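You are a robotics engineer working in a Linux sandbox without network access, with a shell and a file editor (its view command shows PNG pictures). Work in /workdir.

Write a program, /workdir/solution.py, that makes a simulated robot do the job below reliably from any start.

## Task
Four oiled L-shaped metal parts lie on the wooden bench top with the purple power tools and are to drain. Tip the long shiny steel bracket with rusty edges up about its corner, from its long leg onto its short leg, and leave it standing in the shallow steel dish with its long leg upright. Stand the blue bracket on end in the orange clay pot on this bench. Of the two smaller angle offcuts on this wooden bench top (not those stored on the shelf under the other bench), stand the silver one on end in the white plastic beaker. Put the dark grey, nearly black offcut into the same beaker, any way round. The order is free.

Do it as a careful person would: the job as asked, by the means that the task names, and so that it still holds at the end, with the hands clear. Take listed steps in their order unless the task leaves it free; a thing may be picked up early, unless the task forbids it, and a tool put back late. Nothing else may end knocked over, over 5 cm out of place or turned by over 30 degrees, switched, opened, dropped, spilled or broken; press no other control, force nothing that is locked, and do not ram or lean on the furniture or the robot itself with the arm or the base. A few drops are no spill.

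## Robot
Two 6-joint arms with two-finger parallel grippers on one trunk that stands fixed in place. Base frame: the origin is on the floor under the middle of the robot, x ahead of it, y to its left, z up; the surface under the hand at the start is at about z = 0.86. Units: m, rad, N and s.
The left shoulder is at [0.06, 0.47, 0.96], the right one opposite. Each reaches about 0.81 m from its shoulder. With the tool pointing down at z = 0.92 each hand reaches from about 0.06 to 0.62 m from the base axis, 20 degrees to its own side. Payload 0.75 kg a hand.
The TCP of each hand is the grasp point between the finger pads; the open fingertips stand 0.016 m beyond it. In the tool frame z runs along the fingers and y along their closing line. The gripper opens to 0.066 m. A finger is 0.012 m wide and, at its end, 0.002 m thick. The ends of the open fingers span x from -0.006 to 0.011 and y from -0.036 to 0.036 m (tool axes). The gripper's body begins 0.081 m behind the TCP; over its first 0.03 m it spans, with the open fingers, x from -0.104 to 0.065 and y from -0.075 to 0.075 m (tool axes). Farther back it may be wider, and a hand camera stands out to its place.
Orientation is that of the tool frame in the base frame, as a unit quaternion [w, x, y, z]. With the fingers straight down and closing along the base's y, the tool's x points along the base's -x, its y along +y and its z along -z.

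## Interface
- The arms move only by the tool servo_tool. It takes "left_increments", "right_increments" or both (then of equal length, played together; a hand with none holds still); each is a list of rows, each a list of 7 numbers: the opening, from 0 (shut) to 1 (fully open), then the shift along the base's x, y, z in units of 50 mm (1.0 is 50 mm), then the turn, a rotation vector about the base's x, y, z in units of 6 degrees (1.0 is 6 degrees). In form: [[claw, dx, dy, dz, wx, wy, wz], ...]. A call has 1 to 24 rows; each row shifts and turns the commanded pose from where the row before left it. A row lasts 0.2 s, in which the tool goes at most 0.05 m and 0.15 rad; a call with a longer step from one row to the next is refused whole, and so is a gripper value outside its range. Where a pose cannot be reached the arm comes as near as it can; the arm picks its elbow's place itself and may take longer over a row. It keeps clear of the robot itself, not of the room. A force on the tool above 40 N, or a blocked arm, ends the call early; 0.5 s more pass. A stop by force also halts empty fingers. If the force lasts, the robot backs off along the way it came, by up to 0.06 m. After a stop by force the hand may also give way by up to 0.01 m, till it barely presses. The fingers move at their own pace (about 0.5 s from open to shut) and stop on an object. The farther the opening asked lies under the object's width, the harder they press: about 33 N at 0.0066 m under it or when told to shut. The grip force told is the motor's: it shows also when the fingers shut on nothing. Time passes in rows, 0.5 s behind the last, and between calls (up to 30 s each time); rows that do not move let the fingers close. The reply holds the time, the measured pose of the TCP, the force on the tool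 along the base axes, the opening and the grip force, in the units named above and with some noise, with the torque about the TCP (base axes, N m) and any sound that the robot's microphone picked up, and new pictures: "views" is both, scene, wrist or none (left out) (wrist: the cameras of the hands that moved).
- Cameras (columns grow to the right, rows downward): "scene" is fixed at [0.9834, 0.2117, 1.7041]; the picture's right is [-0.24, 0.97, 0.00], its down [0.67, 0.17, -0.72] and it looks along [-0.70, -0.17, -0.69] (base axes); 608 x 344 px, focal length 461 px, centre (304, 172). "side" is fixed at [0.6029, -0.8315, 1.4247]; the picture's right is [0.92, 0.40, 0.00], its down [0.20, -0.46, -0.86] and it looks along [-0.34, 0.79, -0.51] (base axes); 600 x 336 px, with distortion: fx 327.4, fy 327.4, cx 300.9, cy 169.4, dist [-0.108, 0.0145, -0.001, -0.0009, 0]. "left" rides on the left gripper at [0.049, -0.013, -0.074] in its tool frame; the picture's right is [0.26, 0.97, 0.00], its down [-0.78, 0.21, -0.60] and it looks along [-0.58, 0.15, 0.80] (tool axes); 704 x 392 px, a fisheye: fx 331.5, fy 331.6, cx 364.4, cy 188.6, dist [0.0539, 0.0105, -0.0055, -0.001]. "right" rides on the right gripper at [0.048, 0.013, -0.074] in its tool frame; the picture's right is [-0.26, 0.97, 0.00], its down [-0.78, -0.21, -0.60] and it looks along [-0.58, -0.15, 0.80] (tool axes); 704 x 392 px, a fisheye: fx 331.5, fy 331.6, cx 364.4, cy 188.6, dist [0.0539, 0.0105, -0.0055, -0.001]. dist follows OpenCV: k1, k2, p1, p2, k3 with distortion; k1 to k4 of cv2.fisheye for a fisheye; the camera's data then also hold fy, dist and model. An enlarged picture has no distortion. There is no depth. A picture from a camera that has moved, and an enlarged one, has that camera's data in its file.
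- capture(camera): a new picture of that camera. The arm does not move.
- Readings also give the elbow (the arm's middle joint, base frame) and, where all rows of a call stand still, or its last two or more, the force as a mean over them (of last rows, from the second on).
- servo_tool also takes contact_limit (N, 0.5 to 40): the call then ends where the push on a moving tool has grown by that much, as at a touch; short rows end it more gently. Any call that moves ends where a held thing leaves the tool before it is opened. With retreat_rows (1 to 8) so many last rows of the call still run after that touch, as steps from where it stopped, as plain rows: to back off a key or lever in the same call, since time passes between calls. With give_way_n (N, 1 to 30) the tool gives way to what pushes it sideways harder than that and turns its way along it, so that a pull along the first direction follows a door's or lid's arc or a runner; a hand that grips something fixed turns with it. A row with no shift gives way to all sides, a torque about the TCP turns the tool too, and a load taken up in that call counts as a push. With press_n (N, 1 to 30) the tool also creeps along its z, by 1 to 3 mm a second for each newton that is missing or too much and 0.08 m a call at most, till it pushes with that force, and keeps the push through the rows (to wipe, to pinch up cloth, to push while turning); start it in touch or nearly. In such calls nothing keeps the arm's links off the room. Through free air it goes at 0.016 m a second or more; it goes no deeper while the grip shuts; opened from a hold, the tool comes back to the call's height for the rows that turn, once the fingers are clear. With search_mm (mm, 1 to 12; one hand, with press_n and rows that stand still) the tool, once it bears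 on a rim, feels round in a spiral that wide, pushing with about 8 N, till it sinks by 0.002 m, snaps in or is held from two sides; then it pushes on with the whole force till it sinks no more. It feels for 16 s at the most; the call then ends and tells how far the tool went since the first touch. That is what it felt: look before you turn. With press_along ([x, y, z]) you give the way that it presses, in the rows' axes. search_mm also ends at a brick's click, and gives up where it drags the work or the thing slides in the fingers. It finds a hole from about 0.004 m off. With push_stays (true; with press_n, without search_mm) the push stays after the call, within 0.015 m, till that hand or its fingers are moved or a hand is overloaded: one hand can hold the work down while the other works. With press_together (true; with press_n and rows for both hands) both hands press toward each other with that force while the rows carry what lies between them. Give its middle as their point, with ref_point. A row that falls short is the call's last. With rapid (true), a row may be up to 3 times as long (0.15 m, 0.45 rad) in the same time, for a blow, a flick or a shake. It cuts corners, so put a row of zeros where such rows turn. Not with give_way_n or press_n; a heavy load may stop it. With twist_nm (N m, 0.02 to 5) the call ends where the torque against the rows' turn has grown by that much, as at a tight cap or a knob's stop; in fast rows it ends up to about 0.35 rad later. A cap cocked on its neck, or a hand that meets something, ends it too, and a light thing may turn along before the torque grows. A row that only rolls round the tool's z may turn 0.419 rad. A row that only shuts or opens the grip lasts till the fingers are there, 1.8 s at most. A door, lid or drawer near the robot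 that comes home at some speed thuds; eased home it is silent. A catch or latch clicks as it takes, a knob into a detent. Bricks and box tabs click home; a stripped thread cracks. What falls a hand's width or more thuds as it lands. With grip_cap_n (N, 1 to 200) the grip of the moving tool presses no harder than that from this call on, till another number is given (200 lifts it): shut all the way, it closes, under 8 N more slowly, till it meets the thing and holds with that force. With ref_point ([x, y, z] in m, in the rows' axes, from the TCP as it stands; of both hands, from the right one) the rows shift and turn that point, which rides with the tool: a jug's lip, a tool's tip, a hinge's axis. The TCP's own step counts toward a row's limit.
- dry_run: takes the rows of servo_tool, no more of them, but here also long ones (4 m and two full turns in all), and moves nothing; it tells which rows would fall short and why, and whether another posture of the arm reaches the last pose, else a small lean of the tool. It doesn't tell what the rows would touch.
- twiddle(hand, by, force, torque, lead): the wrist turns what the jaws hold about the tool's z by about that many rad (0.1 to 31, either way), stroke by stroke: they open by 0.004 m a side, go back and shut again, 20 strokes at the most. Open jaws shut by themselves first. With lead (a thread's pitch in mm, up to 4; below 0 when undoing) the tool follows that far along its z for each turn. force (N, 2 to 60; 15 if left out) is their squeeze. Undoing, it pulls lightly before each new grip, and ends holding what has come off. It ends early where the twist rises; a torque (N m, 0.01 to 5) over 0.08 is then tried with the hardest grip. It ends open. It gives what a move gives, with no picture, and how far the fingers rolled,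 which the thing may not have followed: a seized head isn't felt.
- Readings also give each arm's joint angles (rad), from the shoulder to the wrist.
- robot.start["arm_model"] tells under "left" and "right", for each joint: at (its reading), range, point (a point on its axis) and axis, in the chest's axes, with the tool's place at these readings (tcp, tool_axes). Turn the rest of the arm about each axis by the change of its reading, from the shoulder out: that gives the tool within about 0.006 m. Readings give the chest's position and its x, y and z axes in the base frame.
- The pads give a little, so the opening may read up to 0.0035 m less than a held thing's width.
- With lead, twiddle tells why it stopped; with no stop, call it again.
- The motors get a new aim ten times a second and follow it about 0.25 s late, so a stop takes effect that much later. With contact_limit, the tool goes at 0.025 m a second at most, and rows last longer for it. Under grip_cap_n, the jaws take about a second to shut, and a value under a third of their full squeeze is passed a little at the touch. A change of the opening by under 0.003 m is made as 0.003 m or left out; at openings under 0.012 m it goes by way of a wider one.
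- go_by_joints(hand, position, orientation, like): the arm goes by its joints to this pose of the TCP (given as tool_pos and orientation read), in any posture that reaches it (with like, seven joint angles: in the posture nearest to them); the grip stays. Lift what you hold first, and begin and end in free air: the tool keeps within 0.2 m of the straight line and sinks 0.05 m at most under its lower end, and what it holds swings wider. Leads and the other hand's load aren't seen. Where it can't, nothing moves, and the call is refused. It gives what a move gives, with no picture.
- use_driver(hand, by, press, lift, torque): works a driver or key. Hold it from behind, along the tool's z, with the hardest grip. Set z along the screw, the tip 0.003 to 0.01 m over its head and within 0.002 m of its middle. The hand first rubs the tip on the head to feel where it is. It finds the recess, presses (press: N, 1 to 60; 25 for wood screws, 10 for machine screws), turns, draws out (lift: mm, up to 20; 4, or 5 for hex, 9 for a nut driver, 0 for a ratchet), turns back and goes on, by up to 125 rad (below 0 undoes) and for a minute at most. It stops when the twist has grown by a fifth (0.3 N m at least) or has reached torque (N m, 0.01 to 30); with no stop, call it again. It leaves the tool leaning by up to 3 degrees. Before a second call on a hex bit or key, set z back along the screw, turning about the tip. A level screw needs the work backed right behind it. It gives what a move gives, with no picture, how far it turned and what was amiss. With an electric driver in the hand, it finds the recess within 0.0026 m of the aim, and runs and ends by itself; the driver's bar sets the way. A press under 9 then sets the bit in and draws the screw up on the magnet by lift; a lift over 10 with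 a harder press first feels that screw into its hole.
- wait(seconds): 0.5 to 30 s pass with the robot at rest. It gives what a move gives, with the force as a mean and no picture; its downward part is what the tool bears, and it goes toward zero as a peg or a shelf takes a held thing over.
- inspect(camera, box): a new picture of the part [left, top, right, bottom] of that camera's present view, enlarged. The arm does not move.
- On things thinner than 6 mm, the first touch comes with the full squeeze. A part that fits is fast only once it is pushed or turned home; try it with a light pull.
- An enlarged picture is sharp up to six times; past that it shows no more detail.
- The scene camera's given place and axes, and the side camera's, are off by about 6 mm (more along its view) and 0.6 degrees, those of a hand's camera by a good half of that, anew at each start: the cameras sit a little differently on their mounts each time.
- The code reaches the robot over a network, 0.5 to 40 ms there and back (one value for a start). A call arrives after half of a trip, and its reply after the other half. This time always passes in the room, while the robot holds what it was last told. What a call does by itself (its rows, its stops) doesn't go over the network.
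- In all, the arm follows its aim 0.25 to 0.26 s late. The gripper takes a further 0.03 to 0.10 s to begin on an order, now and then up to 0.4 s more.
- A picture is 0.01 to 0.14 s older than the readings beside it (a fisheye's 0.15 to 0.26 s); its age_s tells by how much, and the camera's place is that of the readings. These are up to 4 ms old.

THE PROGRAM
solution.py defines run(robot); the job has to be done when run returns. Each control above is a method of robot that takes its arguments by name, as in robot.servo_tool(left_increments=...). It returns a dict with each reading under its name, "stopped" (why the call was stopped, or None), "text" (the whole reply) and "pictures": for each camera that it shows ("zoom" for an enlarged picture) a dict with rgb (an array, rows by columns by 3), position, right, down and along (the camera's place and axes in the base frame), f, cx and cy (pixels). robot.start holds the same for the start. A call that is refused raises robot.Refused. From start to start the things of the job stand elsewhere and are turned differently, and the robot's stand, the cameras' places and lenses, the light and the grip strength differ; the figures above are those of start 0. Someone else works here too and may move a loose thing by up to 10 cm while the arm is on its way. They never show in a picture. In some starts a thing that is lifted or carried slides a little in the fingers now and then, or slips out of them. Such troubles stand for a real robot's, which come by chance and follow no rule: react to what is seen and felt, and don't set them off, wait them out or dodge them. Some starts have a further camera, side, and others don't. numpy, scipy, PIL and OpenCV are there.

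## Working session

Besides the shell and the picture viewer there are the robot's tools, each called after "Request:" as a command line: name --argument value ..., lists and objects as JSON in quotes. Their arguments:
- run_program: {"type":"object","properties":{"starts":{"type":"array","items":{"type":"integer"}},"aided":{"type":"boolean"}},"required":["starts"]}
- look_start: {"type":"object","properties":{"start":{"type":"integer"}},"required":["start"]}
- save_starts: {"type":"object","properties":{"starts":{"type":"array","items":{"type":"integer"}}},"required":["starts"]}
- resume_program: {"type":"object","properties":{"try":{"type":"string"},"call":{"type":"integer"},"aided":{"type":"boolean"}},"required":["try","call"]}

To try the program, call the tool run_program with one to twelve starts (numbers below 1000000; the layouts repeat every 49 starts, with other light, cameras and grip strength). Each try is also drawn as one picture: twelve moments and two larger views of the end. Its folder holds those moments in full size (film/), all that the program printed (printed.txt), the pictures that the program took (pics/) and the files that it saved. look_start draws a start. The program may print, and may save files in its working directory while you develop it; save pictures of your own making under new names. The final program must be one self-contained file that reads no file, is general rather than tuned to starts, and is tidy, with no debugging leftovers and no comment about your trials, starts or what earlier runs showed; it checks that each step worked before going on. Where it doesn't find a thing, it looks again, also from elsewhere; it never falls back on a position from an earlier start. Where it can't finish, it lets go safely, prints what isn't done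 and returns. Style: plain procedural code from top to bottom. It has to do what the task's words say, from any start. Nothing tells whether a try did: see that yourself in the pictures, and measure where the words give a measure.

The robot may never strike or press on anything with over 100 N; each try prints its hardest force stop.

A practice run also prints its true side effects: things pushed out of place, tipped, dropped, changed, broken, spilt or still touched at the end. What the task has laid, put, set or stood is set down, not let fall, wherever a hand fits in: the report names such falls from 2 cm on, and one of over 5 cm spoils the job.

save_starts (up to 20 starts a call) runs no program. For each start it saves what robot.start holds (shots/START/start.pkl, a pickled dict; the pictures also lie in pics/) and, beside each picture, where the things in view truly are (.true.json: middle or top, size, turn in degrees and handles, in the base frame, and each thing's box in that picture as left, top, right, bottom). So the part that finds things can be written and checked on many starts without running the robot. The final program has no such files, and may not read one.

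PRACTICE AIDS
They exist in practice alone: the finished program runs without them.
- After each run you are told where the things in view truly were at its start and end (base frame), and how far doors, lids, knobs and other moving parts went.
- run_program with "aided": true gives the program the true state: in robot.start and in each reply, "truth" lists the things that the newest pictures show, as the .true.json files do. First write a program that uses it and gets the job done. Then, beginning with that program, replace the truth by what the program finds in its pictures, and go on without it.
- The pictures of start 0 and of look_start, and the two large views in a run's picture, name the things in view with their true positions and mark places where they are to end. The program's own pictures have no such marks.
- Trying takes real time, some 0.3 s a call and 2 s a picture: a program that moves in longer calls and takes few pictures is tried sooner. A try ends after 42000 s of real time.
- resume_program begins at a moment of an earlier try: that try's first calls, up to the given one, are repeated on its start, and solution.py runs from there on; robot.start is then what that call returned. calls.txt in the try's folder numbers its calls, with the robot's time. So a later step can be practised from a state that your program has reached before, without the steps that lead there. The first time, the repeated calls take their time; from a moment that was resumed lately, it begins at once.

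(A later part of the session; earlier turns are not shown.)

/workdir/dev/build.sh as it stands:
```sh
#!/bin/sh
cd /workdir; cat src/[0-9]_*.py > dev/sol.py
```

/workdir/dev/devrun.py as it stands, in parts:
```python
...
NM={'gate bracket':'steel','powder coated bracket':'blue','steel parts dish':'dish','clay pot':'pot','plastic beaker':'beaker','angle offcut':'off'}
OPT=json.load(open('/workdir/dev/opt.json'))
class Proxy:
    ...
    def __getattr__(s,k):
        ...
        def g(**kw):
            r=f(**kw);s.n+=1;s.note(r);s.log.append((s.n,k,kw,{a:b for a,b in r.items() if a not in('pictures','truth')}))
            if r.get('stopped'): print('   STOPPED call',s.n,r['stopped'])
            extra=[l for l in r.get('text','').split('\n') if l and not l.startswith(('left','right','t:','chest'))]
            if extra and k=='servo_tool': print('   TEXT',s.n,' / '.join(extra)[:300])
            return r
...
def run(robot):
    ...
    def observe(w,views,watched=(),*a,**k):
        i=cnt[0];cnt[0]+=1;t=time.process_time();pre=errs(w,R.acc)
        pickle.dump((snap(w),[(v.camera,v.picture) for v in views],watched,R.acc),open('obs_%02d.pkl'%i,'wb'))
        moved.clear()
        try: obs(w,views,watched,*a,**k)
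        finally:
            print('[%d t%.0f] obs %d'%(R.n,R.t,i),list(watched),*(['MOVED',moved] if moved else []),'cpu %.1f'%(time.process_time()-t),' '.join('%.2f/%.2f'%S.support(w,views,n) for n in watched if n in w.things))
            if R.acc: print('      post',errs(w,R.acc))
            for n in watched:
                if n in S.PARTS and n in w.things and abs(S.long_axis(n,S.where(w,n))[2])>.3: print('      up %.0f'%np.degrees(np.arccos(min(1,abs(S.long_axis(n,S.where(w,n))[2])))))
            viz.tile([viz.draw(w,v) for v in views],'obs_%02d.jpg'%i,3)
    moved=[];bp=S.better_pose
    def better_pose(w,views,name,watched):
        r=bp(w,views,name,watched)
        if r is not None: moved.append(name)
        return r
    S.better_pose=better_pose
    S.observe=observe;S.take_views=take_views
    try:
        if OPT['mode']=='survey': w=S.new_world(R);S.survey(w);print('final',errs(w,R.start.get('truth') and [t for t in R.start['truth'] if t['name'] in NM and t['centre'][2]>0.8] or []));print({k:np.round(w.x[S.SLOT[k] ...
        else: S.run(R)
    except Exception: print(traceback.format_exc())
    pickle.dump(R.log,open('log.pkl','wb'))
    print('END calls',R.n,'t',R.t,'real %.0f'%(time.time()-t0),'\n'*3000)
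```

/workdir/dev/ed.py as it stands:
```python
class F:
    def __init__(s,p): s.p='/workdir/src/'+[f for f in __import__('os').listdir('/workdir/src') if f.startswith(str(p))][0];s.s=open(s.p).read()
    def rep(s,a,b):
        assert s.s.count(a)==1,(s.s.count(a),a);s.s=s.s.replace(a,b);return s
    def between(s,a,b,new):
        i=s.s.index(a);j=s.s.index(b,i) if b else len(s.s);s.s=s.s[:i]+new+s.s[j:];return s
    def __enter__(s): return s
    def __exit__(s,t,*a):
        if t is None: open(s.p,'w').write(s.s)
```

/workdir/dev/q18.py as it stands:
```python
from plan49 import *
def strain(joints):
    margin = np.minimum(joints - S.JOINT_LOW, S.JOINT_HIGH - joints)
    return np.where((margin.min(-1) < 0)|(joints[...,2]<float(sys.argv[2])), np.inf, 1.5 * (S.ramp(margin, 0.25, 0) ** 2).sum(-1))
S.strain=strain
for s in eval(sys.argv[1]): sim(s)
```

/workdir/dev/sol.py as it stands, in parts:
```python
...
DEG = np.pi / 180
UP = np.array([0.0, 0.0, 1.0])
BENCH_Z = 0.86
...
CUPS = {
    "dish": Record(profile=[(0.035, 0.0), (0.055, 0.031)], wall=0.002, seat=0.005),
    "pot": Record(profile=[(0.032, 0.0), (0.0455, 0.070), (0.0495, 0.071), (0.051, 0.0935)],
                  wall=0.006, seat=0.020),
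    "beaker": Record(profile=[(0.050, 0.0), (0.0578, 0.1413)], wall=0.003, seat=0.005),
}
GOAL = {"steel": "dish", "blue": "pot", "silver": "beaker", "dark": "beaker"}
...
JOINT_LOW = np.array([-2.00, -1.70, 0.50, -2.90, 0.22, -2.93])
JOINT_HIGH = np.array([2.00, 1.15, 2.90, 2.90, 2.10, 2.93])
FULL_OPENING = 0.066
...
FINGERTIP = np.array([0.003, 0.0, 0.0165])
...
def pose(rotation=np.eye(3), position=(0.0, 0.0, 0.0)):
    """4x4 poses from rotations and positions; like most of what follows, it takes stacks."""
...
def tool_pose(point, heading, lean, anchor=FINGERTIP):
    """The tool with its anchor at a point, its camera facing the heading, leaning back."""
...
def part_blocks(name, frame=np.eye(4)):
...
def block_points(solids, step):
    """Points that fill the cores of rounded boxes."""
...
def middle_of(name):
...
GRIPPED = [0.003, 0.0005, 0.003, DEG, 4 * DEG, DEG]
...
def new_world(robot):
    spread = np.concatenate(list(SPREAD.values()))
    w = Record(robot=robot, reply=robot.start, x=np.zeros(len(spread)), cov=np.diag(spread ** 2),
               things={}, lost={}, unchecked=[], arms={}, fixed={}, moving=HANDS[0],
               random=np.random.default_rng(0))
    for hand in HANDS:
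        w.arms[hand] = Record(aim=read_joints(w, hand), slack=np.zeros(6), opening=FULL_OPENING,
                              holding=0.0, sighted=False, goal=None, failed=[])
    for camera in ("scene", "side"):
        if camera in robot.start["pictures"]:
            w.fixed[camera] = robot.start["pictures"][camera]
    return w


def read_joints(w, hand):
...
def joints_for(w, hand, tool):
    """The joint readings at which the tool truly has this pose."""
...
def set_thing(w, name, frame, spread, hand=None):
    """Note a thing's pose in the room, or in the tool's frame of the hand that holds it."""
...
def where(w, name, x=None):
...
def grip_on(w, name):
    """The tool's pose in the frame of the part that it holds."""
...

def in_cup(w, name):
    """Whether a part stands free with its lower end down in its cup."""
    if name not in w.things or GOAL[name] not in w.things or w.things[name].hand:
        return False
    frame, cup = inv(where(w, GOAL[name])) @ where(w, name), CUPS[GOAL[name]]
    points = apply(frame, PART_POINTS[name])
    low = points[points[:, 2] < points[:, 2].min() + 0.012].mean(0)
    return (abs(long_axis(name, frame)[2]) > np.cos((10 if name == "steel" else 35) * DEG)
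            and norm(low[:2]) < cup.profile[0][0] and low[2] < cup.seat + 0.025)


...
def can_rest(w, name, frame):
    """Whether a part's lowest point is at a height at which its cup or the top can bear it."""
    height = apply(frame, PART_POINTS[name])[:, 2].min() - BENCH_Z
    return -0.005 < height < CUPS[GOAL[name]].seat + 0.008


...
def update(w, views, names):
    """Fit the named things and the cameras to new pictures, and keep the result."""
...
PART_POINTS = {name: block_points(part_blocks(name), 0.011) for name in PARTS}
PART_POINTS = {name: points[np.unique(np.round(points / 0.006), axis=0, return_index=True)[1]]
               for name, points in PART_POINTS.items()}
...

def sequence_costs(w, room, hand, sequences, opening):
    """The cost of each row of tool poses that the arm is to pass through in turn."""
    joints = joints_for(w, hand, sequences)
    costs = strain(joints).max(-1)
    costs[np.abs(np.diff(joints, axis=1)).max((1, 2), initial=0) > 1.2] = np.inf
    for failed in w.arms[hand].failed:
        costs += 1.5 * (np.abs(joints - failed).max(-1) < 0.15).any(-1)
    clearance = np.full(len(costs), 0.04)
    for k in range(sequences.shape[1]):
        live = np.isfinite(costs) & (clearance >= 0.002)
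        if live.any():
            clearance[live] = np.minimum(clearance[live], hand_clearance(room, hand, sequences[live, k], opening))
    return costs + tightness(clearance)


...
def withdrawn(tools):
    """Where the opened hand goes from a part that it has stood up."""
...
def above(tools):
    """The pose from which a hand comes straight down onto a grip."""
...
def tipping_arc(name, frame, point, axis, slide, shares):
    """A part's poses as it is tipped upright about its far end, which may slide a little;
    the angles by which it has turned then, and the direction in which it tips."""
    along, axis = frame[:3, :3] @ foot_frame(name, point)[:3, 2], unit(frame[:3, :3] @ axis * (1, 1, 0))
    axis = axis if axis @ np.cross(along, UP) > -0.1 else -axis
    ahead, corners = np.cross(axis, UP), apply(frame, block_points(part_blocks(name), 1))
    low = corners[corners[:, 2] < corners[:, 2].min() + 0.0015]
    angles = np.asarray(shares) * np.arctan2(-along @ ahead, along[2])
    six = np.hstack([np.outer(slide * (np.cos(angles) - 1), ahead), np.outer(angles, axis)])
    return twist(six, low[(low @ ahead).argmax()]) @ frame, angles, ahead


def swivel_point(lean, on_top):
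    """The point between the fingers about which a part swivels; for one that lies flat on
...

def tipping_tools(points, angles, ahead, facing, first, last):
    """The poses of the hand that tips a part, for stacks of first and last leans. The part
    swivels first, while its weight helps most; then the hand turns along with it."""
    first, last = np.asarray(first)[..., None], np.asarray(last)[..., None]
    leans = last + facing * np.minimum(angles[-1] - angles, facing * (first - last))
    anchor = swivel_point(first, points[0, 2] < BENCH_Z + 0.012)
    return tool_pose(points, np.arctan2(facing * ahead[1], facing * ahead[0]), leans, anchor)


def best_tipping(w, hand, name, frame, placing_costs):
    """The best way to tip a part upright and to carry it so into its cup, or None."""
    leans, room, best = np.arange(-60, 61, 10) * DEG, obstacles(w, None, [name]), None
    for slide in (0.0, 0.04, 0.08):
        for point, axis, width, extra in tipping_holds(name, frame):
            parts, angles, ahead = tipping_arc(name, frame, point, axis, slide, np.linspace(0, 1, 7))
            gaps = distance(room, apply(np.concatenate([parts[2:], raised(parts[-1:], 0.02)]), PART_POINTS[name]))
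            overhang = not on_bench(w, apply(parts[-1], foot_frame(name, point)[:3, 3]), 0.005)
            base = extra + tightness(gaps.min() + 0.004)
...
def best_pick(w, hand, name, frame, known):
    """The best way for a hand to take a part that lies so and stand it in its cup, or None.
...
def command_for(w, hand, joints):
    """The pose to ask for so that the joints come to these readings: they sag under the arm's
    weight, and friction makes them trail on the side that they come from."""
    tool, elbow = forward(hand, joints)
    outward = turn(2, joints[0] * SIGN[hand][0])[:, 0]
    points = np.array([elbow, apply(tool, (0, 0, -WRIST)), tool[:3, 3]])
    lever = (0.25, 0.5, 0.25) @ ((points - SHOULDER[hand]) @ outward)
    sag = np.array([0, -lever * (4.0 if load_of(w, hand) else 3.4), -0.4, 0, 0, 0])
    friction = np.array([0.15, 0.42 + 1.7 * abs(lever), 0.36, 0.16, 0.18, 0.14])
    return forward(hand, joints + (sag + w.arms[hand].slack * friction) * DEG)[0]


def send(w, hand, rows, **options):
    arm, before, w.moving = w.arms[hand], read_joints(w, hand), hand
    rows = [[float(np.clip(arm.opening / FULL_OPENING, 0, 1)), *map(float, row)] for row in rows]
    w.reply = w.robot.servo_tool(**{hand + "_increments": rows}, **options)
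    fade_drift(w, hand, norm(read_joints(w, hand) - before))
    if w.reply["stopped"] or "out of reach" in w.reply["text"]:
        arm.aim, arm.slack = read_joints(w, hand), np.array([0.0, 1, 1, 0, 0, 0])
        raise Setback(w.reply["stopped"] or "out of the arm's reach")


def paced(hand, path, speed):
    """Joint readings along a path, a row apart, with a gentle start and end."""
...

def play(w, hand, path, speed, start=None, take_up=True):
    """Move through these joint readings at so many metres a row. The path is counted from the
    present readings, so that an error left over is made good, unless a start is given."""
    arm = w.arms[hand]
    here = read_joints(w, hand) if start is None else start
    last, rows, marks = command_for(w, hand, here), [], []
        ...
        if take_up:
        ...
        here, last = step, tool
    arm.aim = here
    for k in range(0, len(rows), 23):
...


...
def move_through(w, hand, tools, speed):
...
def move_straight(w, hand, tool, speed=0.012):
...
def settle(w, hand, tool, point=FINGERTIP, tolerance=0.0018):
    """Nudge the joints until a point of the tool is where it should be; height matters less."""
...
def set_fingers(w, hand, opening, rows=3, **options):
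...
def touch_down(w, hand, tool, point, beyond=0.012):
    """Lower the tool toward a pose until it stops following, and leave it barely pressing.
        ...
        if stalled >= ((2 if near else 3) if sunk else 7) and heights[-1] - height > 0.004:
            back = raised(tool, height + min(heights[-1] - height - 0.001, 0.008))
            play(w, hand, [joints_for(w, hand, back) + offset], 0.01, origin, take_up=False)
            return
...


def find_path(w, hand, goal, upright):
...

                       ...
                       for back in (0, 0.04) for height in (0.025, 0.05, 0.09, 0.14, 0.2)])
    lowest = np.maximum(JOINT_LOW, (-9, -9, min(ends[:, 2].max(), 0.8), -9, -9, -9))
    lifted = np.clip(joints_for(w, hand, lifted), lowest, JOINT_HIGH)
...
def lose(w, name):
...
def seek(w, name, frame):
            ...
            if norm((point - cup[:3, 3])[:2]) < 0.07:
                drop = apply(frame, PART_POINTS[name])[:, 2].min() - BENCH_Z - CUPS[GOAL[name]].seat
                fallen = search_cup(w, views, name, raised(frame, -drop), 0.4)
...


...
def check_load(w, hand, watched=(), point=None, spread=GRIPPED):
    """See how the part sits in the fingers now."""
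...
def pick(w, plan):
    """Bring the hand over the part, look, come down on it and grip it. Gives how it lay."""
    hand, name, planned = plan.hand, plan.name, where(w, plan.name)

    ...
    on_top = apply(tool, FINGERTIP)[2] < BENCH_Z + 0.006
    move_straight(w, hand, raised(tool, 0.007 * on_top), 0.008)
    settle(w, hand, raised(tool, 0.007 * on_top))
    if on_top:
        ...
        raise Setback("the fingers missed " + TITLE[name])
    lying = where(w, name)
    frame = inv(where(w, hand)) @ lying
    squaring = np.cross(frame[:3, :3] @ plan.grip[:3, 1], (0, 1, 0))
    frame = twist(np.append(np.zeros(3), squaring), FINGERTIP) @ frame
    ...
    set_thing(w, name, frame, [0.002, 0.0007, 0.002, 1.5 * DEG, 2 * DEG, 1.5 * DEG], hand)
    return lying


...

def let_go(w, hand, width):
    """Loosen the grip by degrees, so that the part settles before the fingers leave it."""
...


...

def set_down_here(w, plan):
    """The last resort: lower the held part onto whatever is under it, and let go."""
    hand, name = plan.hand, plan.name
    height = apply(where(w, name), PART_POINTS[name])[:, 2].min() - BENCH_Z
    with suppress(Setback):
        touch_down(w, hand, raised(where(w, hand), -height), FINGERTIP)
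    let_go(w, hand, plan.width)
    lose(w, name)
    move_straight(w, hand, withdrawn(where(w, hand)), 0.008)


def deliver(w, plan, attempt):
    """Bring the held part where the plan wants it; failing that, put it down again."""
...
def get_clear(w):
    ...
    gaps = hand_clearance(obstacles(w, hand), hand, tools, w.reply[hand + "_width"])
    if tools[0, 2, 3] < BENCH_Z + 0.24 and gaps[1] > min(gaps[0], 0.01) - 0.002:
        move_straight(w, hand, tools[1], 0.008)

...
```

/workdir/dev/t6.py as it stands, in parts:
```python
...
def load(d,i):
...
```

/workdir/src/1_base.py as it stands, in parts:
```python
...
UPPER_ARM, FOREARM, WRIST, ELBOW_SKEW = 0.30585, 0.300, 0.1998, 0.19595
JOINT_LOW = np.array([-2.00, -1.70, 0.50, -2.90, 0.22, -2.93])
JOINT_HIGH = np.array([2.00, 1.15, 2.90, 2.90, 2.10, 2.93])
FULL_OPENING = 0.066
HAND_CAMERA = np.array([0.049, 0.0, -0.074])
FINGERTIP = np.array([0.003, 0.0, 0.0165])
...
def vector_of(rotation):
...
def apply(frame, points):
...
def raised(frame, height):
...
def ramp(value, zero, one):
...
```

```bash
cd /workdir; sh dev/pr.sh 013_start1 206 260 0 | cut -c1-220; python dev/q9.py 013_start1 362 376 | cut -c1-150; python - <<'E'
import pickle
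for run in ('013_start1','013_start25','013_start3','013_start7'):
  for n,k,kw,r in pickle.load(open(f'/workdir/runs/{run}/log.pkl','rb')):
    s=[l for l in r.get('text','').split('\n') if any(x in l for x in('sound','thud','hear','click','clat'))]
    if s: print(run,n,s)
E
```

```text
206 [343 t461] seek blue
207 [343 t461] travel right TEXT 344 stops so far: 13, the hardest at 40 N off [ 1.2 -0.6 14.2] lag [ 1.2 -0.6 14.1] w 0.0184 F [20.4, 13.0, 9.7] calls-> 344 TEXT 345 stops so far: 13, the hardest at 40 N
208 [348 t466] obs 39 [] cpu 0.7 
209 [348 t466] next_plan cpu 4 {opening: 0.062, then: 2.602}
210 [348 t466] pick shift blue right c4.5
211 [348 t466] travel right TEXT 349 stops so far: 13, the hardest at 40 N off [ 0.8 1.2 -0.7] lag [ 0.5 1.6 -0.5] w 0.0619 F [6.7, 5.6, 6.7] calls-> 349
212 [352 t477] obs 40 [blue] cpu 0.7 0.61/0.87 blue(-4 -3 1 y-1) TEXT 353 stops so far: 13, the hardest at 40 N
213 [353 t479] settle right off [-0.2 -1.4 1.4] lag [-0.1 -1. 1.4] w 0.0619 F [5.2, 5.6, 7.0] calls-> 353
214 [356 t479] obs 41 [blue] cpu 0.6 0.58/0.91 blue(-4 -3 1 y-0) TEXT 357 stops so far: 13, the hardest at 40 N
215 [357 t481] settle right off [-0. -1.5 -0.8] lag [ 0.1 -1.4 -1. ] w 0.0619 F [-4.3, -3.9, 5.4] calls-> 357
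216 [357 t481] touch_down right TEXT 358 stops so far: 13, the hardest at 40 N TEXT 359 stops so far: 13, the hardest at 40 N TEXT 360 stops so far: 13, the hardest at 40 N TEXT 361 stops so far: 13, the hardest at 40 N 
217 [369 t492] obs 42 [blue] cpu 0.6 0.57/0.95 blue(-4 -2 1 y0 t1/1)
218 [369 t492] lay_down shift blue right c4.5
219 [369 t492] travel right TEXT 370 stops so far: 13, the hardest at 40 N off [0.4 0.6 4. ] lag [0.1 1.8 2.9] w 0.0394 F [25.2, 19.1, -2.3] calls-> 370
220 [373 t496] obs 43 [blue] cpu 0.6 0.63/0.99 blue(-3 -2 2 y-0)
221  STOPPED call 374 stopped in row 7 (right hand): the held thing left the tool; the commanded pose is now the measured one
222  !! lay_down: stopped in row 7 (right hand): the held thing left the tool; the commanded pose is now the measured one
223 [374 t499] get_clear TEXT 375 stops so far: 13, the hardest at 40 N TEXT 376 stops so far: 13, the hardest at 40 N
224 [376 t502] seek blue
225 [376 t502] travel right TEXT 377 stops so far: 13, the hardest at 40 N off [1.6 1.3 3.7] lag [1.7 1.8 3.1] w 0.0652 F [6.4, 6.6, -1.5] calls-> 377 TEXT 378 stops so far: 13, the hardest at 40 N
226 [381 t506] obs 44 [] cpu 0.7 
227 [381 t506] next_plan cpu 0 {opening: 0.062, slide: 0.0, facing: 1, first: -0.524, last: -1.047}
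228 [381 t506] pick tip blue left c2.3
229 [381 t506] travel right TEXT 382 stops so far: 13, the hardest at 40 N off [-2.2 -2.1 0. ] lag [-0.6 -1.7 -0.6] w 0.0652 F [9.9, -2.9, 14.1] calls-> 382
230 [382 t514] travel left TEXT 383 stops so far: 13, the hardest at 40 N TEXT 384 stops so far: 13, the hardest at 40 N off [ 3.3 1.6 -1.8] lag [ 3.3 1.6 -1.8] w 0.0619 F [-19.8, 25.0, -3.3] calls-> 384
231 [387 t521] obs 45 [blue] cpu 0.6 0.92/0.97 blue(-4 -2 1 y-0) TEXT 388 stops so far: 13, the hardest at 40 N
232 [388 t524] settle left off [ 0.5 -0.6 1.1] lag [ 0.4 -0.6 0.9] w 0.0619 F [3.5, -3.0, 5.5] calls-> 388
233 [391 t524] obs 46 [blue] cpu 0.6 0.76/0.97 blue(-4 -2 1 y-0) TEXT 392 stops so far: 13, the hardest at 40 N
234 [392 t526] settle left TEXT 393 stops so far: 13, the hardest at 40 N TEXT 394 stops so far: 13, the hardest at 40 N off [0.1 0.1 0. ] lag [ 0.4 0.3 -0. ] w 0.0619 F [9.3, -12.2, -6.6] calls-> 394
235 [394 t528] touch_down left TEXT 395 stops so far: 13, the hardest at 40 N TEXT 396 stops so far: 13, the hardest at 40 N TEXT 397 stops so far: 13, the hardest at 40 N TEXT 398 stops so far: 13, the hardest at 40 N T
236 [402 t538] tip_up tip blue left c2.3 TEXT 403 stops so far: 13, the hardest at 40 N TEXT 404 stops so far: 13, the hardest at 40 N TEXT 405 stops so far: 13, the hardest at 40 N TEXT 406 stops so far: 13, the hardest
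237 [409 t550] obs 47 [blue] cpu 0.6 0.81/0.87 blue(-4 -2 1 t84/84) up 6
238 [409 t550] stand_in_cup tip blue left c2.3
239 [409 t550] travel left TEXT 410 stops so far: 13, the hardest at 40 N off [-1.1 1.1 1.1] lag [-1.1 0.1 1.1] w 0.0394 F [-21.7, 8.9, -6.3] calls-> 410
240 [413 t554] obs 48 [blue, pot] cpu 0.7 0.79/0.97 1.05/0.85 pot(-3 -3 0) blue(-3 -2 0 t91/91) up 1 TEXT 414 stops so far: 13, the hardest at 40 N
241 [414 t556] settle left off [0.2 0.9 0.6] lag [0.3 0.9 0.6] w 0.0394 F [-21.9, 10.8, -7.5] calls-> 414
242 [417 t556] obs 49 [blue, pot] cpu 0.7 0.79/0.97 1.05/0.85 pot(-3 -3 0) blue(-2 -2 0 t90/90) up 0 TEXT 418 stops so far: 13, the hardest at 40 N
243 [418 t560] settle left TEXT 419 stops so far: 13, the hardest at 40 N off [-0.7 -0.8 0.2] lag [-0. -0.4 0.7] w 0.0394 F [4.2, -0.3, 3.2] calls-> 419
244 [419 t560] touch_down left TEXT 420 stops so far: 13, the hardest at 40 N TEXT 421 stops so far: 13, the hardest at 40 N TEXT 422 stops so far: 13, the hardest at 40 N TEXT 423 stops so far: 13, the hardest at 40 N T
245 [431 t572] let_go left TEXT 432 stops so far: 13, the hardest at 40 N TEXT 433 stops so far: 13, the hardest at 40 N TEXT 434 stops so far: 13, the hardest at 40 N TEXT 435 stops so far: 13, the hardest at 40 N TEXT 
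246 [436 t579] check_cup left pot blue
247 [436 t579] travel left TEXT 437 stops so far: 13, the hardest at 40 N TEXT 438 stops so far: 13, the hardest at 40 N off [-0.4 -0.3 1.3] lag [-0.3 -0.4 1.3] w 0.0659 F [15.1, -11.3, 7.8] calls-> 438
248 [441 t586] obs 50 [pot, blue] cpu 0.7 1.59/0.87 0.63/0.77 pot(-3 -3 0) blue(-3 -3 0 t89/89) up 1
249 [441 t586] next_plan cpu 0 None
250 [441 t586] check_cup right dish
251 [441 t586] travel left TEXT 442 stops so far: 13, the hardest at 40 N off [-1.4 0.1 2.8] lag [-1.6 0.4 2.3] w 0.0659 F [9.3, 1.4, 12.3] calls-> 442
252 [442 t591] travel right TEXT 443 stops so far: 13, the hardest at 40 N off [ 0.9 0.2 -1.3] lag [ 0.9 0.3 -1.3] w 0.0652 F [-20.6, -1.7, -12.3] calls-> 443
253 [446 t594] obs 51 [dish, steel] cpu 0.5 0.79/0.92 2.19/0.65 dish(-5 -3 -1) steel(-5 -3 1 t90/90) up 0
254 [446 t594] next_plan cpu 0 None
255 [446 t594] check_cup left beaker
256 [446 t594] travel right TEXT 447 stops so far: 13, the hardest at 40 N off [ 2.1 -0.8 0.6] lag [ 0.8 -0.8 0.5] w 0.0652 F [10.4, -2.5, 13.8] calls-> 447
257 [447 t597] travel left TEXT 448 stops so far: 13, the hardest at 40 N off [2.7 0.1 0.3] lag [2.7 0.1 0.3] w 0.0659 F [-5.0, 4.0, 0.1] calls-> 448
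258 [451 t601] obs 52 [beaker, silver, dark] cpu 1.0 2.05/0.96 0.53/0.88 0.55/0.61 beaker(-2 -3 1) dark(-0 -2 -1 t90/90) silver(-2 -2 -0 t91/90) up 1 up 1
259 [451 t601] next_plan cpu 0 None
362 t485.9 r 2 cmd [ 0.03  0.03 -2.01] pos [529.3 -45.4 881.1] q [ 38.9   44.79  59.45  13.47  50.13 -20.69] F [13.6, 9.8, 13.7] 
363 t486.8 r 2 cmd [ 0.03  0.03 -2.01] pos [529.4 -45.4 881.1] q [ 38.88  44.64  59.81  13.61  49.67 -20.75] F [12.3, 8.4, 14.2] 
364 t487.8 r 2 cmd [-0.08  0.01  4.72] pos [529.2 -45.5 881.2] q [ 38.85  44.57  59.94  13.79  49.61 -20.88] F [1.0, 0.5, 7.2] 
365 t489.9 r 7 cmd [0. 0. 0.] pos [530.2 -46.7 881.1] q [ 38.71  44.53  60.06  13.83  49.49 -21.38] F [5.7, 3.6, 6.3] 
366 t492.0 r 8 cmd [-0.39 -0.43 95.33] pos [526.4 -47.3 934.4] q [ 38.84  42.25  53.53  12.33  59.45 -18.55] F [-1.7, -2.0, -12.2] 
370 t495.5 r 11 cmd [-92.77  16.17   1.66] pos [438.2 -30.  948.3] q [ 41.09  36.82  61.11  26.54  68.49 -60.  ] F [25.2, 19.1, -2.3] 
374 t499.0 r 7 cmd [  4.    -1.67 -81.16] pos [437.8 -30.2 892.5] q [ 41.06  38.9   68.54  29.1   59.15 -64.91] F [2.7, 2.6, 0.9] stopped in row 7 (ri
375 t500.5 r 3 cmd [0. 0. 0.] pos [437.8 -30.2 892.4] q [ 41.06  38.93  68.5   29.11  59.2  -65.07] F [2.6, 3.0, 0.1] 
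376 t502.0 r 5 cmd [ 1.92  1.6  58.3 ] pos [438.6 -28.5 930.5] q [ 41.02  36.75  65.12  28.21  63.57 -62.68] F [-2.1, -1.4, -9.1] 
```

View /workdir/runs/013_start1/film.png

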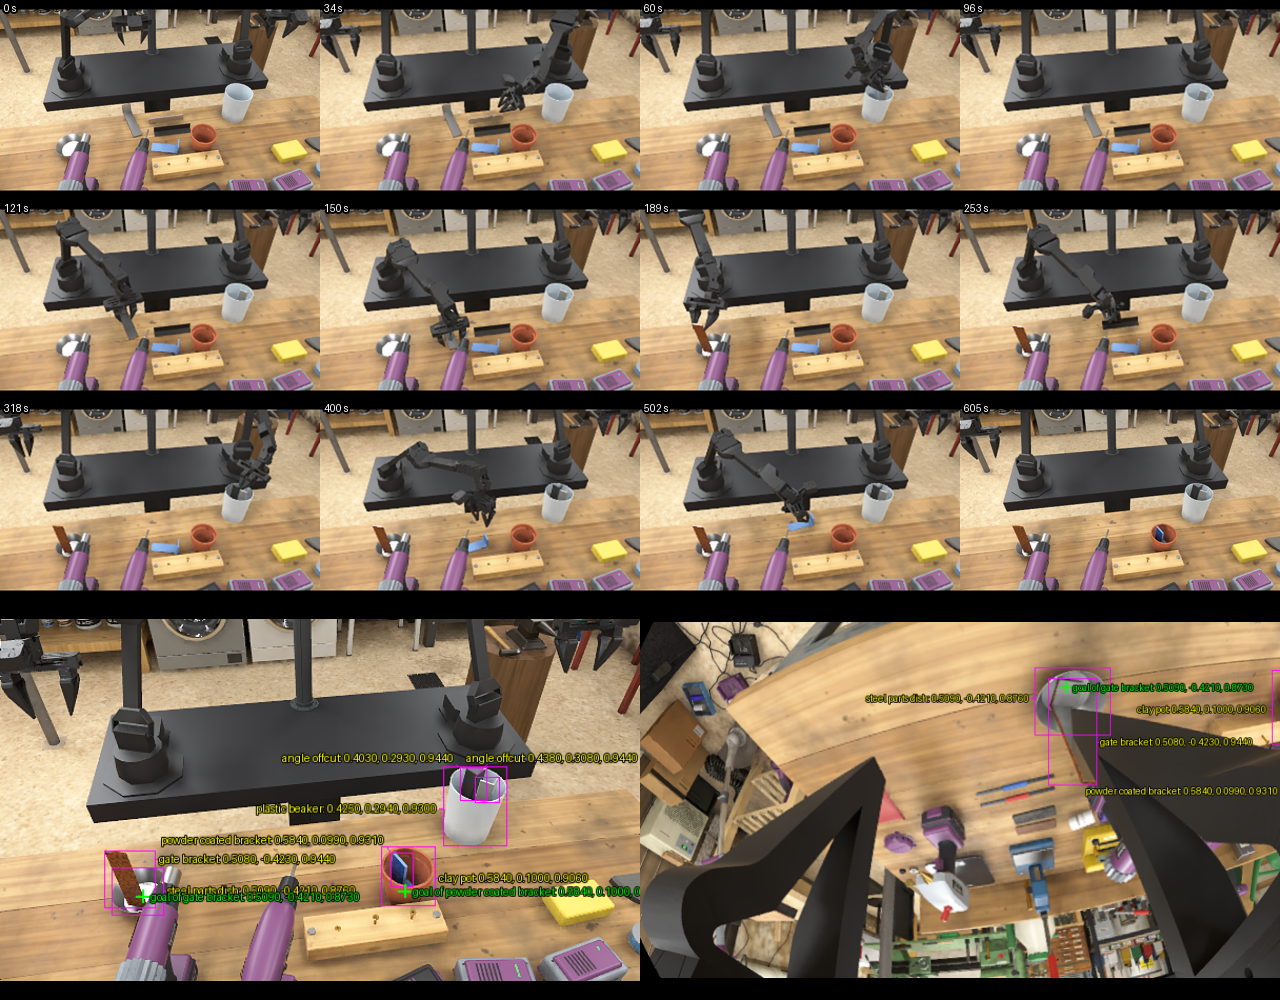

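```bash
cd /workdir/dev; export OMP_NUM_THREADS=1 OPENBLAS_NUM_THREADS=1; python - <<'E'
from ed import F
with F(1) as f:
    f.rep("JOINT_LOW = np.array([-2.00, -1.70, 0.50,","JOINT_LOW = np.array([-2.00, -1.70, 0.55,")
    f.rep("FULL_OPENING = 0.066\n","STRETCHED = 0.9   # below this elbow angle, the joints' friction reads as a large force\nFULL_OPENING = 0.066\n")
with F(2) as f:
    f.rep('''Record(aim=read_joints(w, hand), slack=np.zeros(6), opening=FULL_OPENING,
                              holding=0.0, sighted=False, goal=None, failed=[])''','''Record(aim=read_joints(w, hand), slack=np.zeros(6), push=np.zeros(6),
                              opening=FULL_OPENING, holding=0.0, sighted=False, goal=None,
                              failed=[])''')
with F(4) as f:
    f.between("def strain(","def sequence_costs",'''def strain(joints):
    """The cost of being near a joint's limit, a straight wrist or a stretched arm."""
    margin = np.minimum(joints - JOINT_LOW, JOINT_HIGH - joints)
    cost = 1.5 * (ramp(margin, 0.25, 0) ** 2).sum(-1) + 3 * ramp(joints[..., 2], STRETCHED, 0.6)
    return np.where(margin.min(-1) < 0, np.inf, cost)


''')
with F(5) as f:
    f.rep("(sag + w.arms[hand].slack * friction)","(sag + w.arms[hand].push * friction)")
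    f.rep("arm.aim, arm.slack = read_joints(w, hand), np.array([0.0, 1, 1, 0, 0, 0])","arm.aim = read_joints(w, hand)\n        arm.slack = arm.push = np.array([0.0, 1, 1, 0, 0, 0])")
    f.between("def play(","    arm.aim = here",'''def in_turns(here, step, slack):
    """A step as postures, each with its push against friction. Near full stretch, a shoulder and
    an elbow that pushed opposite ways would trip the force stop; there they move in turns."""
    if min(here[2], step[2]) > STRETCHED or slack[1] * slack[2] > -0.2:
        return [(step, slack)]
    rising, sinking = (1, 2) if slack[1] < 0 else (2, 1)
    count = int((np.abs(step - here)[1:3] / (0.6 * DEG, 1.2 * DEG)).min()) + 1
    half, alone = (step - here) / (2 * count), np.eye(6) - np.cos(here[3]) * np.eye(6)[4]
    ahead = half[rising] * alone[rising] - half[sinking] * alone[sinking]
    postures = []
    for joints in np.linspace(here, step, count + 1)[1:]:
        postures += 2 * [(joints - half + ahead, slack * (np.arange(6) != sinking))]
        postures += 2 * [(joints, slack * (np.arange(6) != rising))]
    return postures


def play(w, hand, path, speed, start=None, take_up=True):
    """Move through these joint readings at so many metres a row. The path is counted from the
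    present readings, so that an error left over is made good, unless a start is given."""
    arm = w.arms[hand]
    here = read_joints(w, hand) if start is None else start
    last, rows, marks = command_for(w, hand, here), [], []
    for step in paced(hand, np.vstack([here, path]), speed):
        if take_up:
            arm.slack = np.clip(arm.slack + (step - here) / (0.12 * DEG), -1, 1)
        for joints, arm.push in in_turns(here, step, arm.slack):
            tool = command_for(w, hand, joints)
            row = np.append((tool - last)[:3, 3] / 0.05, vector_of(tool @ inv(last)) / (6 * DEG))
            pieces = int(max(norm(row[:3]) / 0.9, norm(row[3:]) / 1.35)) + 1
            rows += [row / pieces] * pieces
            marks += [tool] * pieces
            last = tool
        here = step
''')
    f.rep("min(ends[:, 2].max(), 0.8)","STRETCHED + 0.02")
with F(6) as f:
    f.between("def set_down_here","def deliver",'''def set_down_here(w, plan):
    """The last resort: lower the held part onto whatever is under it, and let go."""
    hand, name = plan.hand, plan.name
    height = apply(where(w, name), PART_POINTS[name])[:, 2].min() - BENCH_Z
    touch_down(w, hand, raised(where(w, hand), -height), FINGERTIP, 0.03)
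    let_go(w, hand, plan.width)
    lose(w, name)
    move_straight(w, hand, withdrawn(where(w, hand)), 0.008)


''')
    f.rep("    if tools[0, 2, 3] < BENCH_Z + 0.24 and gaps[1] > min(gaps[0], 0.01) - 0.002:\n","""    low, bent = tools[0, 2, 3] < BENCH_Z + 0.24, joints_for(w, hand, tools[1])[2] > 0.7
    if low and bent and gaps[1] > min(gaps[0], 0.01) - 0.002:
""")
s=open('devrun.py').read()
s=s.replace("('left','right','t:','chest')","('left','right','t:','chest','stops so')");open('devrun.py','w').write(s)
E
sh build.sh; timeout 560 python plan49.py '[0,1,3,7,8,19,25,35]' > /tmp/o1 & timeout 560 python plan49.py '[5,11,30,33,39,2,13,42]' > /tmp/o2; wait; cat /tmp/o1 /tmp/o2 | sort -n | sed -E 's/ (f-?1 [^|]*|l[0-9]+ ?)//g' | cut -c1-190; for r in 013_start3 013_start7; do sh pr.sh $r 0 400 0 | grep -E "travel|touch_down" | sed -E 's/.*(travel|touch_down).* off (\[[^]]*\]).*/\1\2/' | cut -c1,7- | tr '\n' ' '; echo; done
```

```text
0 44s steel r 0.7/0.3| dark l 3.9/0.4| silver r 5.1/1.9| SHIFT blue r 8.4 | SHIFT blue r 4.9 | blue l 4.5/0.8
1 29s silver l 2.3/0.3| SHIFT steel r 2.1 | steel r 0.7/0.3| SHIFT dark r 4.2 | dark l 2.7/0.7| SHIFT blue r 6.9 | blue l 2.9/1.0
2 27s dark l 3.8/1.4| steel r 3.9/1.8| SHIFT silver r 4.1 | silver l 2.8/0.8| SHIFT blue r 3.7 | blue l 2.8/0.7
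3 4s steel r 1.4/0.3| silver l 2.3/0.4| dark l 2.6/0.7| SHIFT blue r 5.4 | blue l 2.7/0.4
5 24s dark l 3.7/1.3| silver l 4.5/1.1| SHIFT steel r 2.1 | steel r 0.7/0.3| SHIFT blue l 3.6 | blue l 2.5/0.8
7 12s dark l 2.3/0.4| silver l 3.5/1.3| SHIFT steel r 2.4 | steel r 0.9/0.1| SHIFT blue l 5.5 | blue l 2.3/0.8
8 13s dark l 2.3/0.3| silver l 2.6/0.7| SHIFT steel r 3.8 | steel r 0.9/0.3| SHIFT blue l 6.0 | blue l 1.3/0.3
11 25s steel r 2.3/0.3| SHIFT silver l 3.9 | silver l 2.4/0.4| SHIFT dark r 4.6 | dark l 2.5/0.6| SHIFT blue l 5.2 | blue l 3.2/2.5
13 35s steel r 1.6/0.2| dark l 3.5/0.5| SHIFT silver r 3.8 | silver l 2.6/0.6| SHIFT blue r 3.4 | blue l 2.7/0.3
19 17s silver l 2.7/0.5| dark l 4.5/1.2| SHIFT steel r 7.5 | steel r 2.6/0.3| SHIFT blue l 6.0 | blue l 4.0/0.4
25 16s SHIFT steel r 2.0 | steel r 0.8/0.2| SHIFT silver l 3.5 | silver l 2.3/0.3| SHIFT blue l 3.8 | blue l 2.4/0.9| SHIFT dark l 4.3 | dark l 2.6/0.7
30 6s silver l 2.8/0.6| dark l 3.4/0.5| steel r 4.1/1.8| SHIFT blue l 5.0 | blue l 1.8/0.8
33 16s silver l 2.3/0.3| SHIFT steel r 3.3 | steel r 0.7/0.4| SHIFT dark l 3.9 | dark l 2.6/0.6| SHIFT blue l 4.7 | blue l 1.9/0.9
35 8s steel r 1.5/0.1| silver l 2.3/0.4| dark l 2.5/0.5| SHIFT blue l 2.6 | blue l 1.3/0.2
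39 19s dark l 2.4/0.4| SHIFT silver l 4.0 | silver l 2.7/0.8| SHIFT blue l 4.2 | blue l 2.2/0.3| SHIFT steel r 5.0 | steel r 1.0/0.3
42 12s steel r 1.7/0.2| dark l 2.3/0.4| SHIFT silver l 3.9 | silver l 2.6/0.7| SHIFT blue l 4.2 | blue l 2.7/0.3
t[-0.4 -2. -2.7] t[-0. 1.3 -2. ] t[ 2.5 0.1 -1.8] t[-2.7 -0.8 1.2] t[0.8 0.5 1.5] t[ 0.9 0.9 -1.5] t[-1. -1.2 -1.8] t[2.4 0.5 1. ] tdown[0.9 1. 5.3] t[0.1 0.1 0.3] tdown[2.7 0.5 0.5] t[ 2. -0. 0.1] t[-0.8 0.1 3.6] t[ 3.1 1.7 -1.2] t[-0.4 -0.9 1. ] tdown[ 4.3 -1.1 -0.6] t[-0.2 -0.1 -0.6] t[-1.8 1.5 -0.4] t[ 0.2 -2.6 3. ] tdown[ 2.6 1.4 -1.1] t[-0.6 0. 1.6] t[-1.1 -0.5 -1.9] t[2.7 1.1 2.3] tdown[-0.1 0. 0.5] t[ 0.7 -2.2 1.5] tdown[-1.1 -1.6 -1.3] t[ 0.2 0.6 -1.4] tdown[ 1.6 0.1 10.6] t[-0.8 0.7 0.2] t[ 0.4 -1. -2.9] t[ 3. -1.1 -3.4] t[-0.7 2.9 3. ] t[ 0.5 0.1 -0.4] t[-0.5 0.9 1.6] 
t[ 0.2 -1.7 -3. ] t[ 1.1 -0.8 -1.5] t[-1.9 -0.6 -0. ] t[-1.2 -0.3 -0.1] t[2. 0.9 2.3] t[ 1.9 0.4 -1.8] t[-1.4 -1.3 0.1] t[ 0.1 -1.2 1.5] tdown[1.9 0.4 0.4] t[ 0.5 -0.5 0.9] t[-0.5 1.3 -0.4] t[-0.5 0.8 3.3] t[ 1.5 -0.3 2.4] t[-1.4 -3.2 0. ] tdown[ 2.5 -0.5 -2.1] t[ 0.1 -0.8 -0.5] t[0. 1.8 1. ] t[ 3.3 0.2 -0. ] tdown[-0.2 0.1 3.2] t[-0.1 -0.5 -0.7] tdown[2. 2.3 1.1] t[ 0.7 -0.6 0.9] t[-1.4 -0.5 -1.5] t[3.1 1.1 0.2] tdown[-0.2 -1.7 0.5] t[ 1.2 -1.2 2.8] t[ 0.4 -0.5 2.8] tdown[1. 0.1 0.7] t[-0. -0.8 -0.1] tdown[ 1.2 -1.9 1.6] t[1.1 2.8 0.6] tdown[ 1.2 0.8 -0. ] t[ 2.2 -0.8 -1.6] tdown[-2.4 0.8 2.5] t[-0.6 1.6 -1.8] t[0. 2.6 2.9] tdown[4.4 1.4 2.7] t[0.7 1.3 1.4] t[ 1.6 -0.6 0.1] t[ 3.9 -0.7 -1.7] t[-1. -0.2 0.3] t[-0. 0.2 1.9] t[ 0.4 -0.1 0.4] 
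```

```bash
cd /workdir; sh dev/pr.sh 013_start3 12 22 | cut -c1-200; python dev/q9.py 013_start3 27 42 | cut -c1-150; sh dev/pr.sh 013_start3 0 400 | grep -B4 -A5 "10.6" | cut -c1-200
```

```text
12 [18 t35] pick tip steel right c1.6
15 [24 t58] obs 4 [steel] cpu 0.8 1.61/0.89 steel(-1 0 -0 y0)
16 [25 t60] settle right off [-1.1 0.4 -0.5] lag [-0.9 0.4 0.5] w 0.0620 F [3.4, 1.6, 6.3] calls-> 25
17 [28 t60] obs 5 [steel] cpu 0.7 1.44/0.87 steel(-1 0 -0 y0)
18 [29 t62] settle right off [ 0.5 0.7 -0.7] lag [ 0.5 0.6 -0.4] w 0.0620 F [3.5, 1.6, 5.6] calls-> 29
19 [29 t62] touch_down right off [0.9 1. 5.3] lag [0.4 0.3 7. ] w 0.0620 F [-17.6, -8.6, 8.1] calls-> 38
20 [39 t74] tip_up tip steel right c1.6
21 [47 t90] obs 6 [steel] cpu 0.8 1.88/0.67 steel(-0 -0 1 t77/77) up 13
29 t62.5 r 4 cmd [  1.54  -0.04 -19.7 ] pos [ 562.2 -226.5  876.5] q [  28.53   33.7    78.29   -9.8    49.78 -158.8 ] F [3.5, 1.6, 5.6] 
30 t63.5 r 2 cmd [-0.01  0.02 -2.  ] pos [ 562.5 -226.3  875.5] q [  28.55   33.79   78.36   -9.9    49.52 -158.7 ] F [7.4, 4.4, 9.4] 
31 t64.4 r 2 cmd [-0.01  0.02 -1.98] pos [ 562.6 -226.2  875.4] q [  28.58   33.77   78.45   -9.99   49.36 -158.61] F [5.8, 5.0, 11.4] 
32 t65.3 r 2 cmd [-0.01  0.02 -1.98] pos [ 562.7 -226.2  875.4] q [  28.59   33.79   78.41  -10.04   49.39 -158.35] F [6.6, 4.3, 14.8] 
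33 t66.2 r 2 cmd [-0.01  0.02 -1.98] pos [ 562.8 -226.1  875.4] q [  28.61   33.77   78.48  -10.15   49.26 -158.13] F [3.7, 4.5, 16.2] 
34 t67.2 r 2 cmd [-0.01  0.02 -1.98] pos [ 562.8 -226.1  875.3] q [  28.65   33.66   78.75  -10.35   48.88 -157.96] F [3.1, 3.7, 18.5] 
35 t68.1 r 2 cmd [-0.01  0.02 -1.97] pos [ 562.9 -226.   875.3] q [  28.64   33.61   78.88  -10.31   48.67 -157.85] F [0.9, 2.6, 19.1] 
36 t69.0 r 2 cmd [-0.01  0.02 -1.98] pos [ 562.9 -226.   875.3] q [  28.65   33.56   79.    -10.4    48.5  -157.77] F [-3.1, 1.4, 22.4] 
37 t69.9 r 2 cmd [-0.01  0.02 -1.98] pos [ 562.9 -226.   875.3] q [  28.65   33.43   79.29  -10.46   48.1  -157.57] F [-1.8, 1.7, 22.4] 
38 t71.0 r 3 cmd [ 0.05 -0.1   8.02] pos [ 562.4 -226.1  875.5] q [  28.71   33.41   79.24  -10.57   48.34 -157.95] F [-17.6, -8.6, 8.1] 
39 t74.4 r 7 cmd [0. 0. 0.] pos [ 565.7 -230.3  875.2] q [  28.23   33.76   78.67  -10.73   48.77 -158.05] F [-12.5, -8.7, 7.8] 
40 t79.7 r 24 cmd [-93.83 -12.74 128.84] pos [ 471.2 -241.   986.2] q [  35.4     4.05  107.17  -25.01   37.59 -141.96] F [15.0, 9.6, 3.1] 
41 t85.0 r 24 cmd [-45.93  -6.69   2.82] pos [ 427.3 -245.2 1002.8] q [ 43.26  -7.25 127.97 -76.58  26.92 -88.52] F [11.4, 7.6, 6.2] 
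42 t87.0 r 7 cmd [-9.48 -0.89 -0.89] pos [ 417.1 -246.4 1001.2] q [ 45.38  -8.28 132.18 -90.35  29.09 -73.75] F [10.7, 6.4, 5.9] 
99 [239 t308] obs 30 [blue, pot] cpu 0.6 0.86/0.94 1.14/0.89 pot(-0 -0 1) blue(-1 -1 1 t89/90) up 1
100 [240 t309] settle left off [ 0.1 0.9 -0.4] lag [ 0.2 0.9 -0.5] w 0.0394 F [5.3, -4.9, 2.0] calls-> 240
101 [243 t309] obs 31 [blue, pot] cpu 0.6 0.83/0.94 1.07/0.88 pot(-0 -0 1) blue(-1 -0 2 t90/90) up 0
102 [244 t312] settle left off [-0.9 -0.2 0.6] lag [-0.7 -0. 0.7] w 0.0394 F [-15.2, 14.8, -1.1] calls-> 245
103 [245 t314] touch_down left off [ 1.6 0.1 10.6] lag [2.5 0.4 1.1] w 0.0394 F [-5.1, 5.6, 2.1] calls-> 251
104 [251 t319] let_go left
105 [256 t327] check_cup left pot blue
107 [261 t333] obs 32 [pot, blue] cpu 0.8 1.67/0.86 0.78/0.90 pot(-1 1 1) blue(-0 1 1 t90/90) up 1
108 [261 t333] next_plan cpu 0 None
109 [261 t333] check_cup right dish
```

```bash
cd /workdir/dev; export OMP_NUM_THREADS=1 OPENBLAS_NUM_THREADS=1; python - <<'E'
from ed import F
with F(4) as f:
    f.rep('''    angles = np.asarray(shares) * np.arctan2(-along @ ahead, along[2])
    six = np.hstack([np.outer(slide * (np.cos(angles) - 1), ahead), np.outer(angles, axis)])
''','''    total = np.arctan2(-along @ ahead, along[2])
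    angles = np.asarray(shares) * total
    slid = slide * (np.sin(total - angles) - np.sin(total))
    six = np.hstack([np.outer(slid, ahead), np.outer(angles, axis)])
''')
    f.between("def tipping_tools","def best_tipping",'''def tipping_tools(points, angles, ahead, facing, first, last, anchor=None):
    """The poses of the hand that tips a part, for stacks of first and last leans. The part
    swivels first, while its weight helps most; then the hand turns along with it."""
    first, last = np.asarray(first)[..., None], np.asarray(last)[..., None]
    leans = last + facing * np.minimum(np.maximum(angles[-1] - angles, 0), facing * (first - last))
    if anchor is None:
        anchor = swivel_point(first, points[0, 2] < BENCH_Z + 0.012)
    return tool_pose(points, np.arctan2(facing * ahead[1], facing * ahead[0]), leans, anchor)


''')
with F(2) as f:
    f.rep("def in_cup(",'''def height_of(name, frame):
    """How far a part's lowest point is above the top."""
    return apply(frame, block_points(part_blocks(name), 1))[:, 2].min() - BENCH_Z


def in_cup(''')
with F(3) as f:
    f.rep('''    height = apply(frame, PART_POINTS[name])[:, 2].min() - BENCH_Z
    return -0.005 < height < CUPS''','''    return -0.005 < height_of(name, frame) < CUPS''')
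with F(5) as f:
    f.rep("drop = apply(frame, PART_POINTS[name])[:, 2].min() - BENCH_Z - CUPS[GOAL[name]].seat","drop = height_of(name, frame) - CUPS[GOAL[name]].seat")
    f.rep("back = raised(tool, height + min(heights[-1] - height - 0.001, 0.008))","back = raised(tool, heights[-1] - 0.001)")
with F(6) as f:
    f.rep("""    height = apply(where(w, name), PART_POINTS[name])[:, 2].min() - BENCH_Z
    touch_down(w, hand, raised(where(w, hand), -height), FINGERTIP, 0.03)""","""    touch_down(w, hand, raised(where(w, hand), -height_of(name, where(w, name))), FINGERTIP, 0.03)""")
    f.rep("raised(tool, 0.007 * on_top), 0.008)","raised(tool, 0.01 * on_top), 0.008)")
    f.rep("settle(w, hand, raised(tool, 0.007 * on_top))","settle(w, hand, raised(tool, 0.01 * on_top))")
    f.rep(" come down on it and grip it. Gives how it lay."," come down on it and grip it.")
    f.rep("""    lying = where(w, name)
    frame = inv(where(w, hand)) @ lying
""","""    frame = inv(where(w, hand)) @ where(w, name)
""")
    f.between("    return lying\n","def let_go",'''

def tip_up(w, plan):
    """Swing the gripped end up about the far corner, which stays pressed onto the top, in stages
    with a look after each. The light grip lets the part swivel; it is tightened at the end."""
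    hand, name, lean = plan.hand, plan.name, plan.first
    anchor = apply(inv(plan.grip), plan.point)
    for stage, rows in enumerate((7, 10, 18, 18, 18)):
        frame, point = where(w, name), apply(grip_on(w, name), anchor)
        parts, angles, ahead = tipping_arc(name, frame, point, plan.axis, plan.slide,
                                           np.linspace(0, 1, 19))
        if stage > 2 and abs(angles[-1]) < 3 * DEG:
            break
        down = np.clip(height_of(name, frame) + 0.001, 0, 0.01) * (stage > 0)
        points = apply(parts, point) - np.outer(ramp(np.arange(19), 0, 5), down * UP)
        tools = tipping_tools(points, angles, ahead, plan.facing, lean, plan.last, anchor)
        move_through(w, hand, tools[1:rows + 1], 0.009)
        lean = np.arcsin(plan.facing * ahead @ tools[rows, :3, 2])
        set_thing(w, name, inv(tools[rows]) @ pose(position=-down * UP) @ parts[rows], GRIPPED, hand)
        check_load(w, hand)
    set_fingers(w, hand, 0.0, grip_cap_n=200)
    w.arms[hand].holding = w.reply[hand + "_width"]
    move_straight(w, hand, raised(where(w, hand), 0.028), 0.008)


def take_up(w, plan):
    pick(w, plan)
    if plan.kind == "tip":
        tip_up(w, plan)
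    else:
        move_straight(w, plan.hand, above(where(w, plan.hand)), 0.01)
    check_load(w, plan.hand)


''')
s=open('devrun.py').read()
s=s.replace("""            for n in watched:
                if n in S.PARTS""","""            for n in watched:
                if n in S.BRACKETS and n in w.things and R.acc:
                    F=S.where(w,n);ts=[t for t in R.acc if NM[t['name']]==n]
                    if ts and w.things[n].hand or ts and S.height_of(n,F)<.004: print('      corner',np.round((ts[-1]['centre']-F[:3,:3]@S.middle_of(n)-S.BENCH_Z*S.UP)*1000).astype(int),*(['grip',np.round(S.apply(S.grip_on(w,n),S.FINGERTIP)*1000).astype(int)] if w.things[n].hand else []))
                if n in S.PARTS""")
s=s.replace("        else: S.run(R)","""        elif OPT['mode']=='resume':
            import t6
            w,V,wa,_=t6.load(*OPT['from']);obs(w,V,wa);w.robot=R;w.reply=robot.start
            for h,a in w.arms.items(): a.__dict__.setdefault('push',a.slack)
            exec(OPT['do'],dict(vars(S),w=w))
        else: S.run(R)""")
open('devrun.py','w').write(s)
E
sh build.sh; python -c "
import sol as S,numpy as np
T=S.tool_pose(np.zeros(3),0.7,0.4);print(np.arcsin(np.array([np.cos(.7),np.sin(.7),0])@T[:3,2]))"
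python - <<'E'
import json
o=json.load(open('opt.json'));o.update(mode='resume',**{'from':['013_start3',4],'do':"take_up(w,best_pick(w,'right','steel',where(w,'steel'),{}))"});json.dump(o,open('opt.json','w'))
E
sh pr.sh 013_start3 11 13; grep -n "^24\b\|^ *24[ .:]" ../runs/013_start3/calls.txt | cut -c1-200
```

```text
0.4
11 [18 t35] next_plan cpu 1 {opening: 0.062, slide: 0.0, facing: 1, first: -0.349, last: -1.047}
12 [18 t35] pick tip steel right c1.6
24:24 57.7 s capture
```

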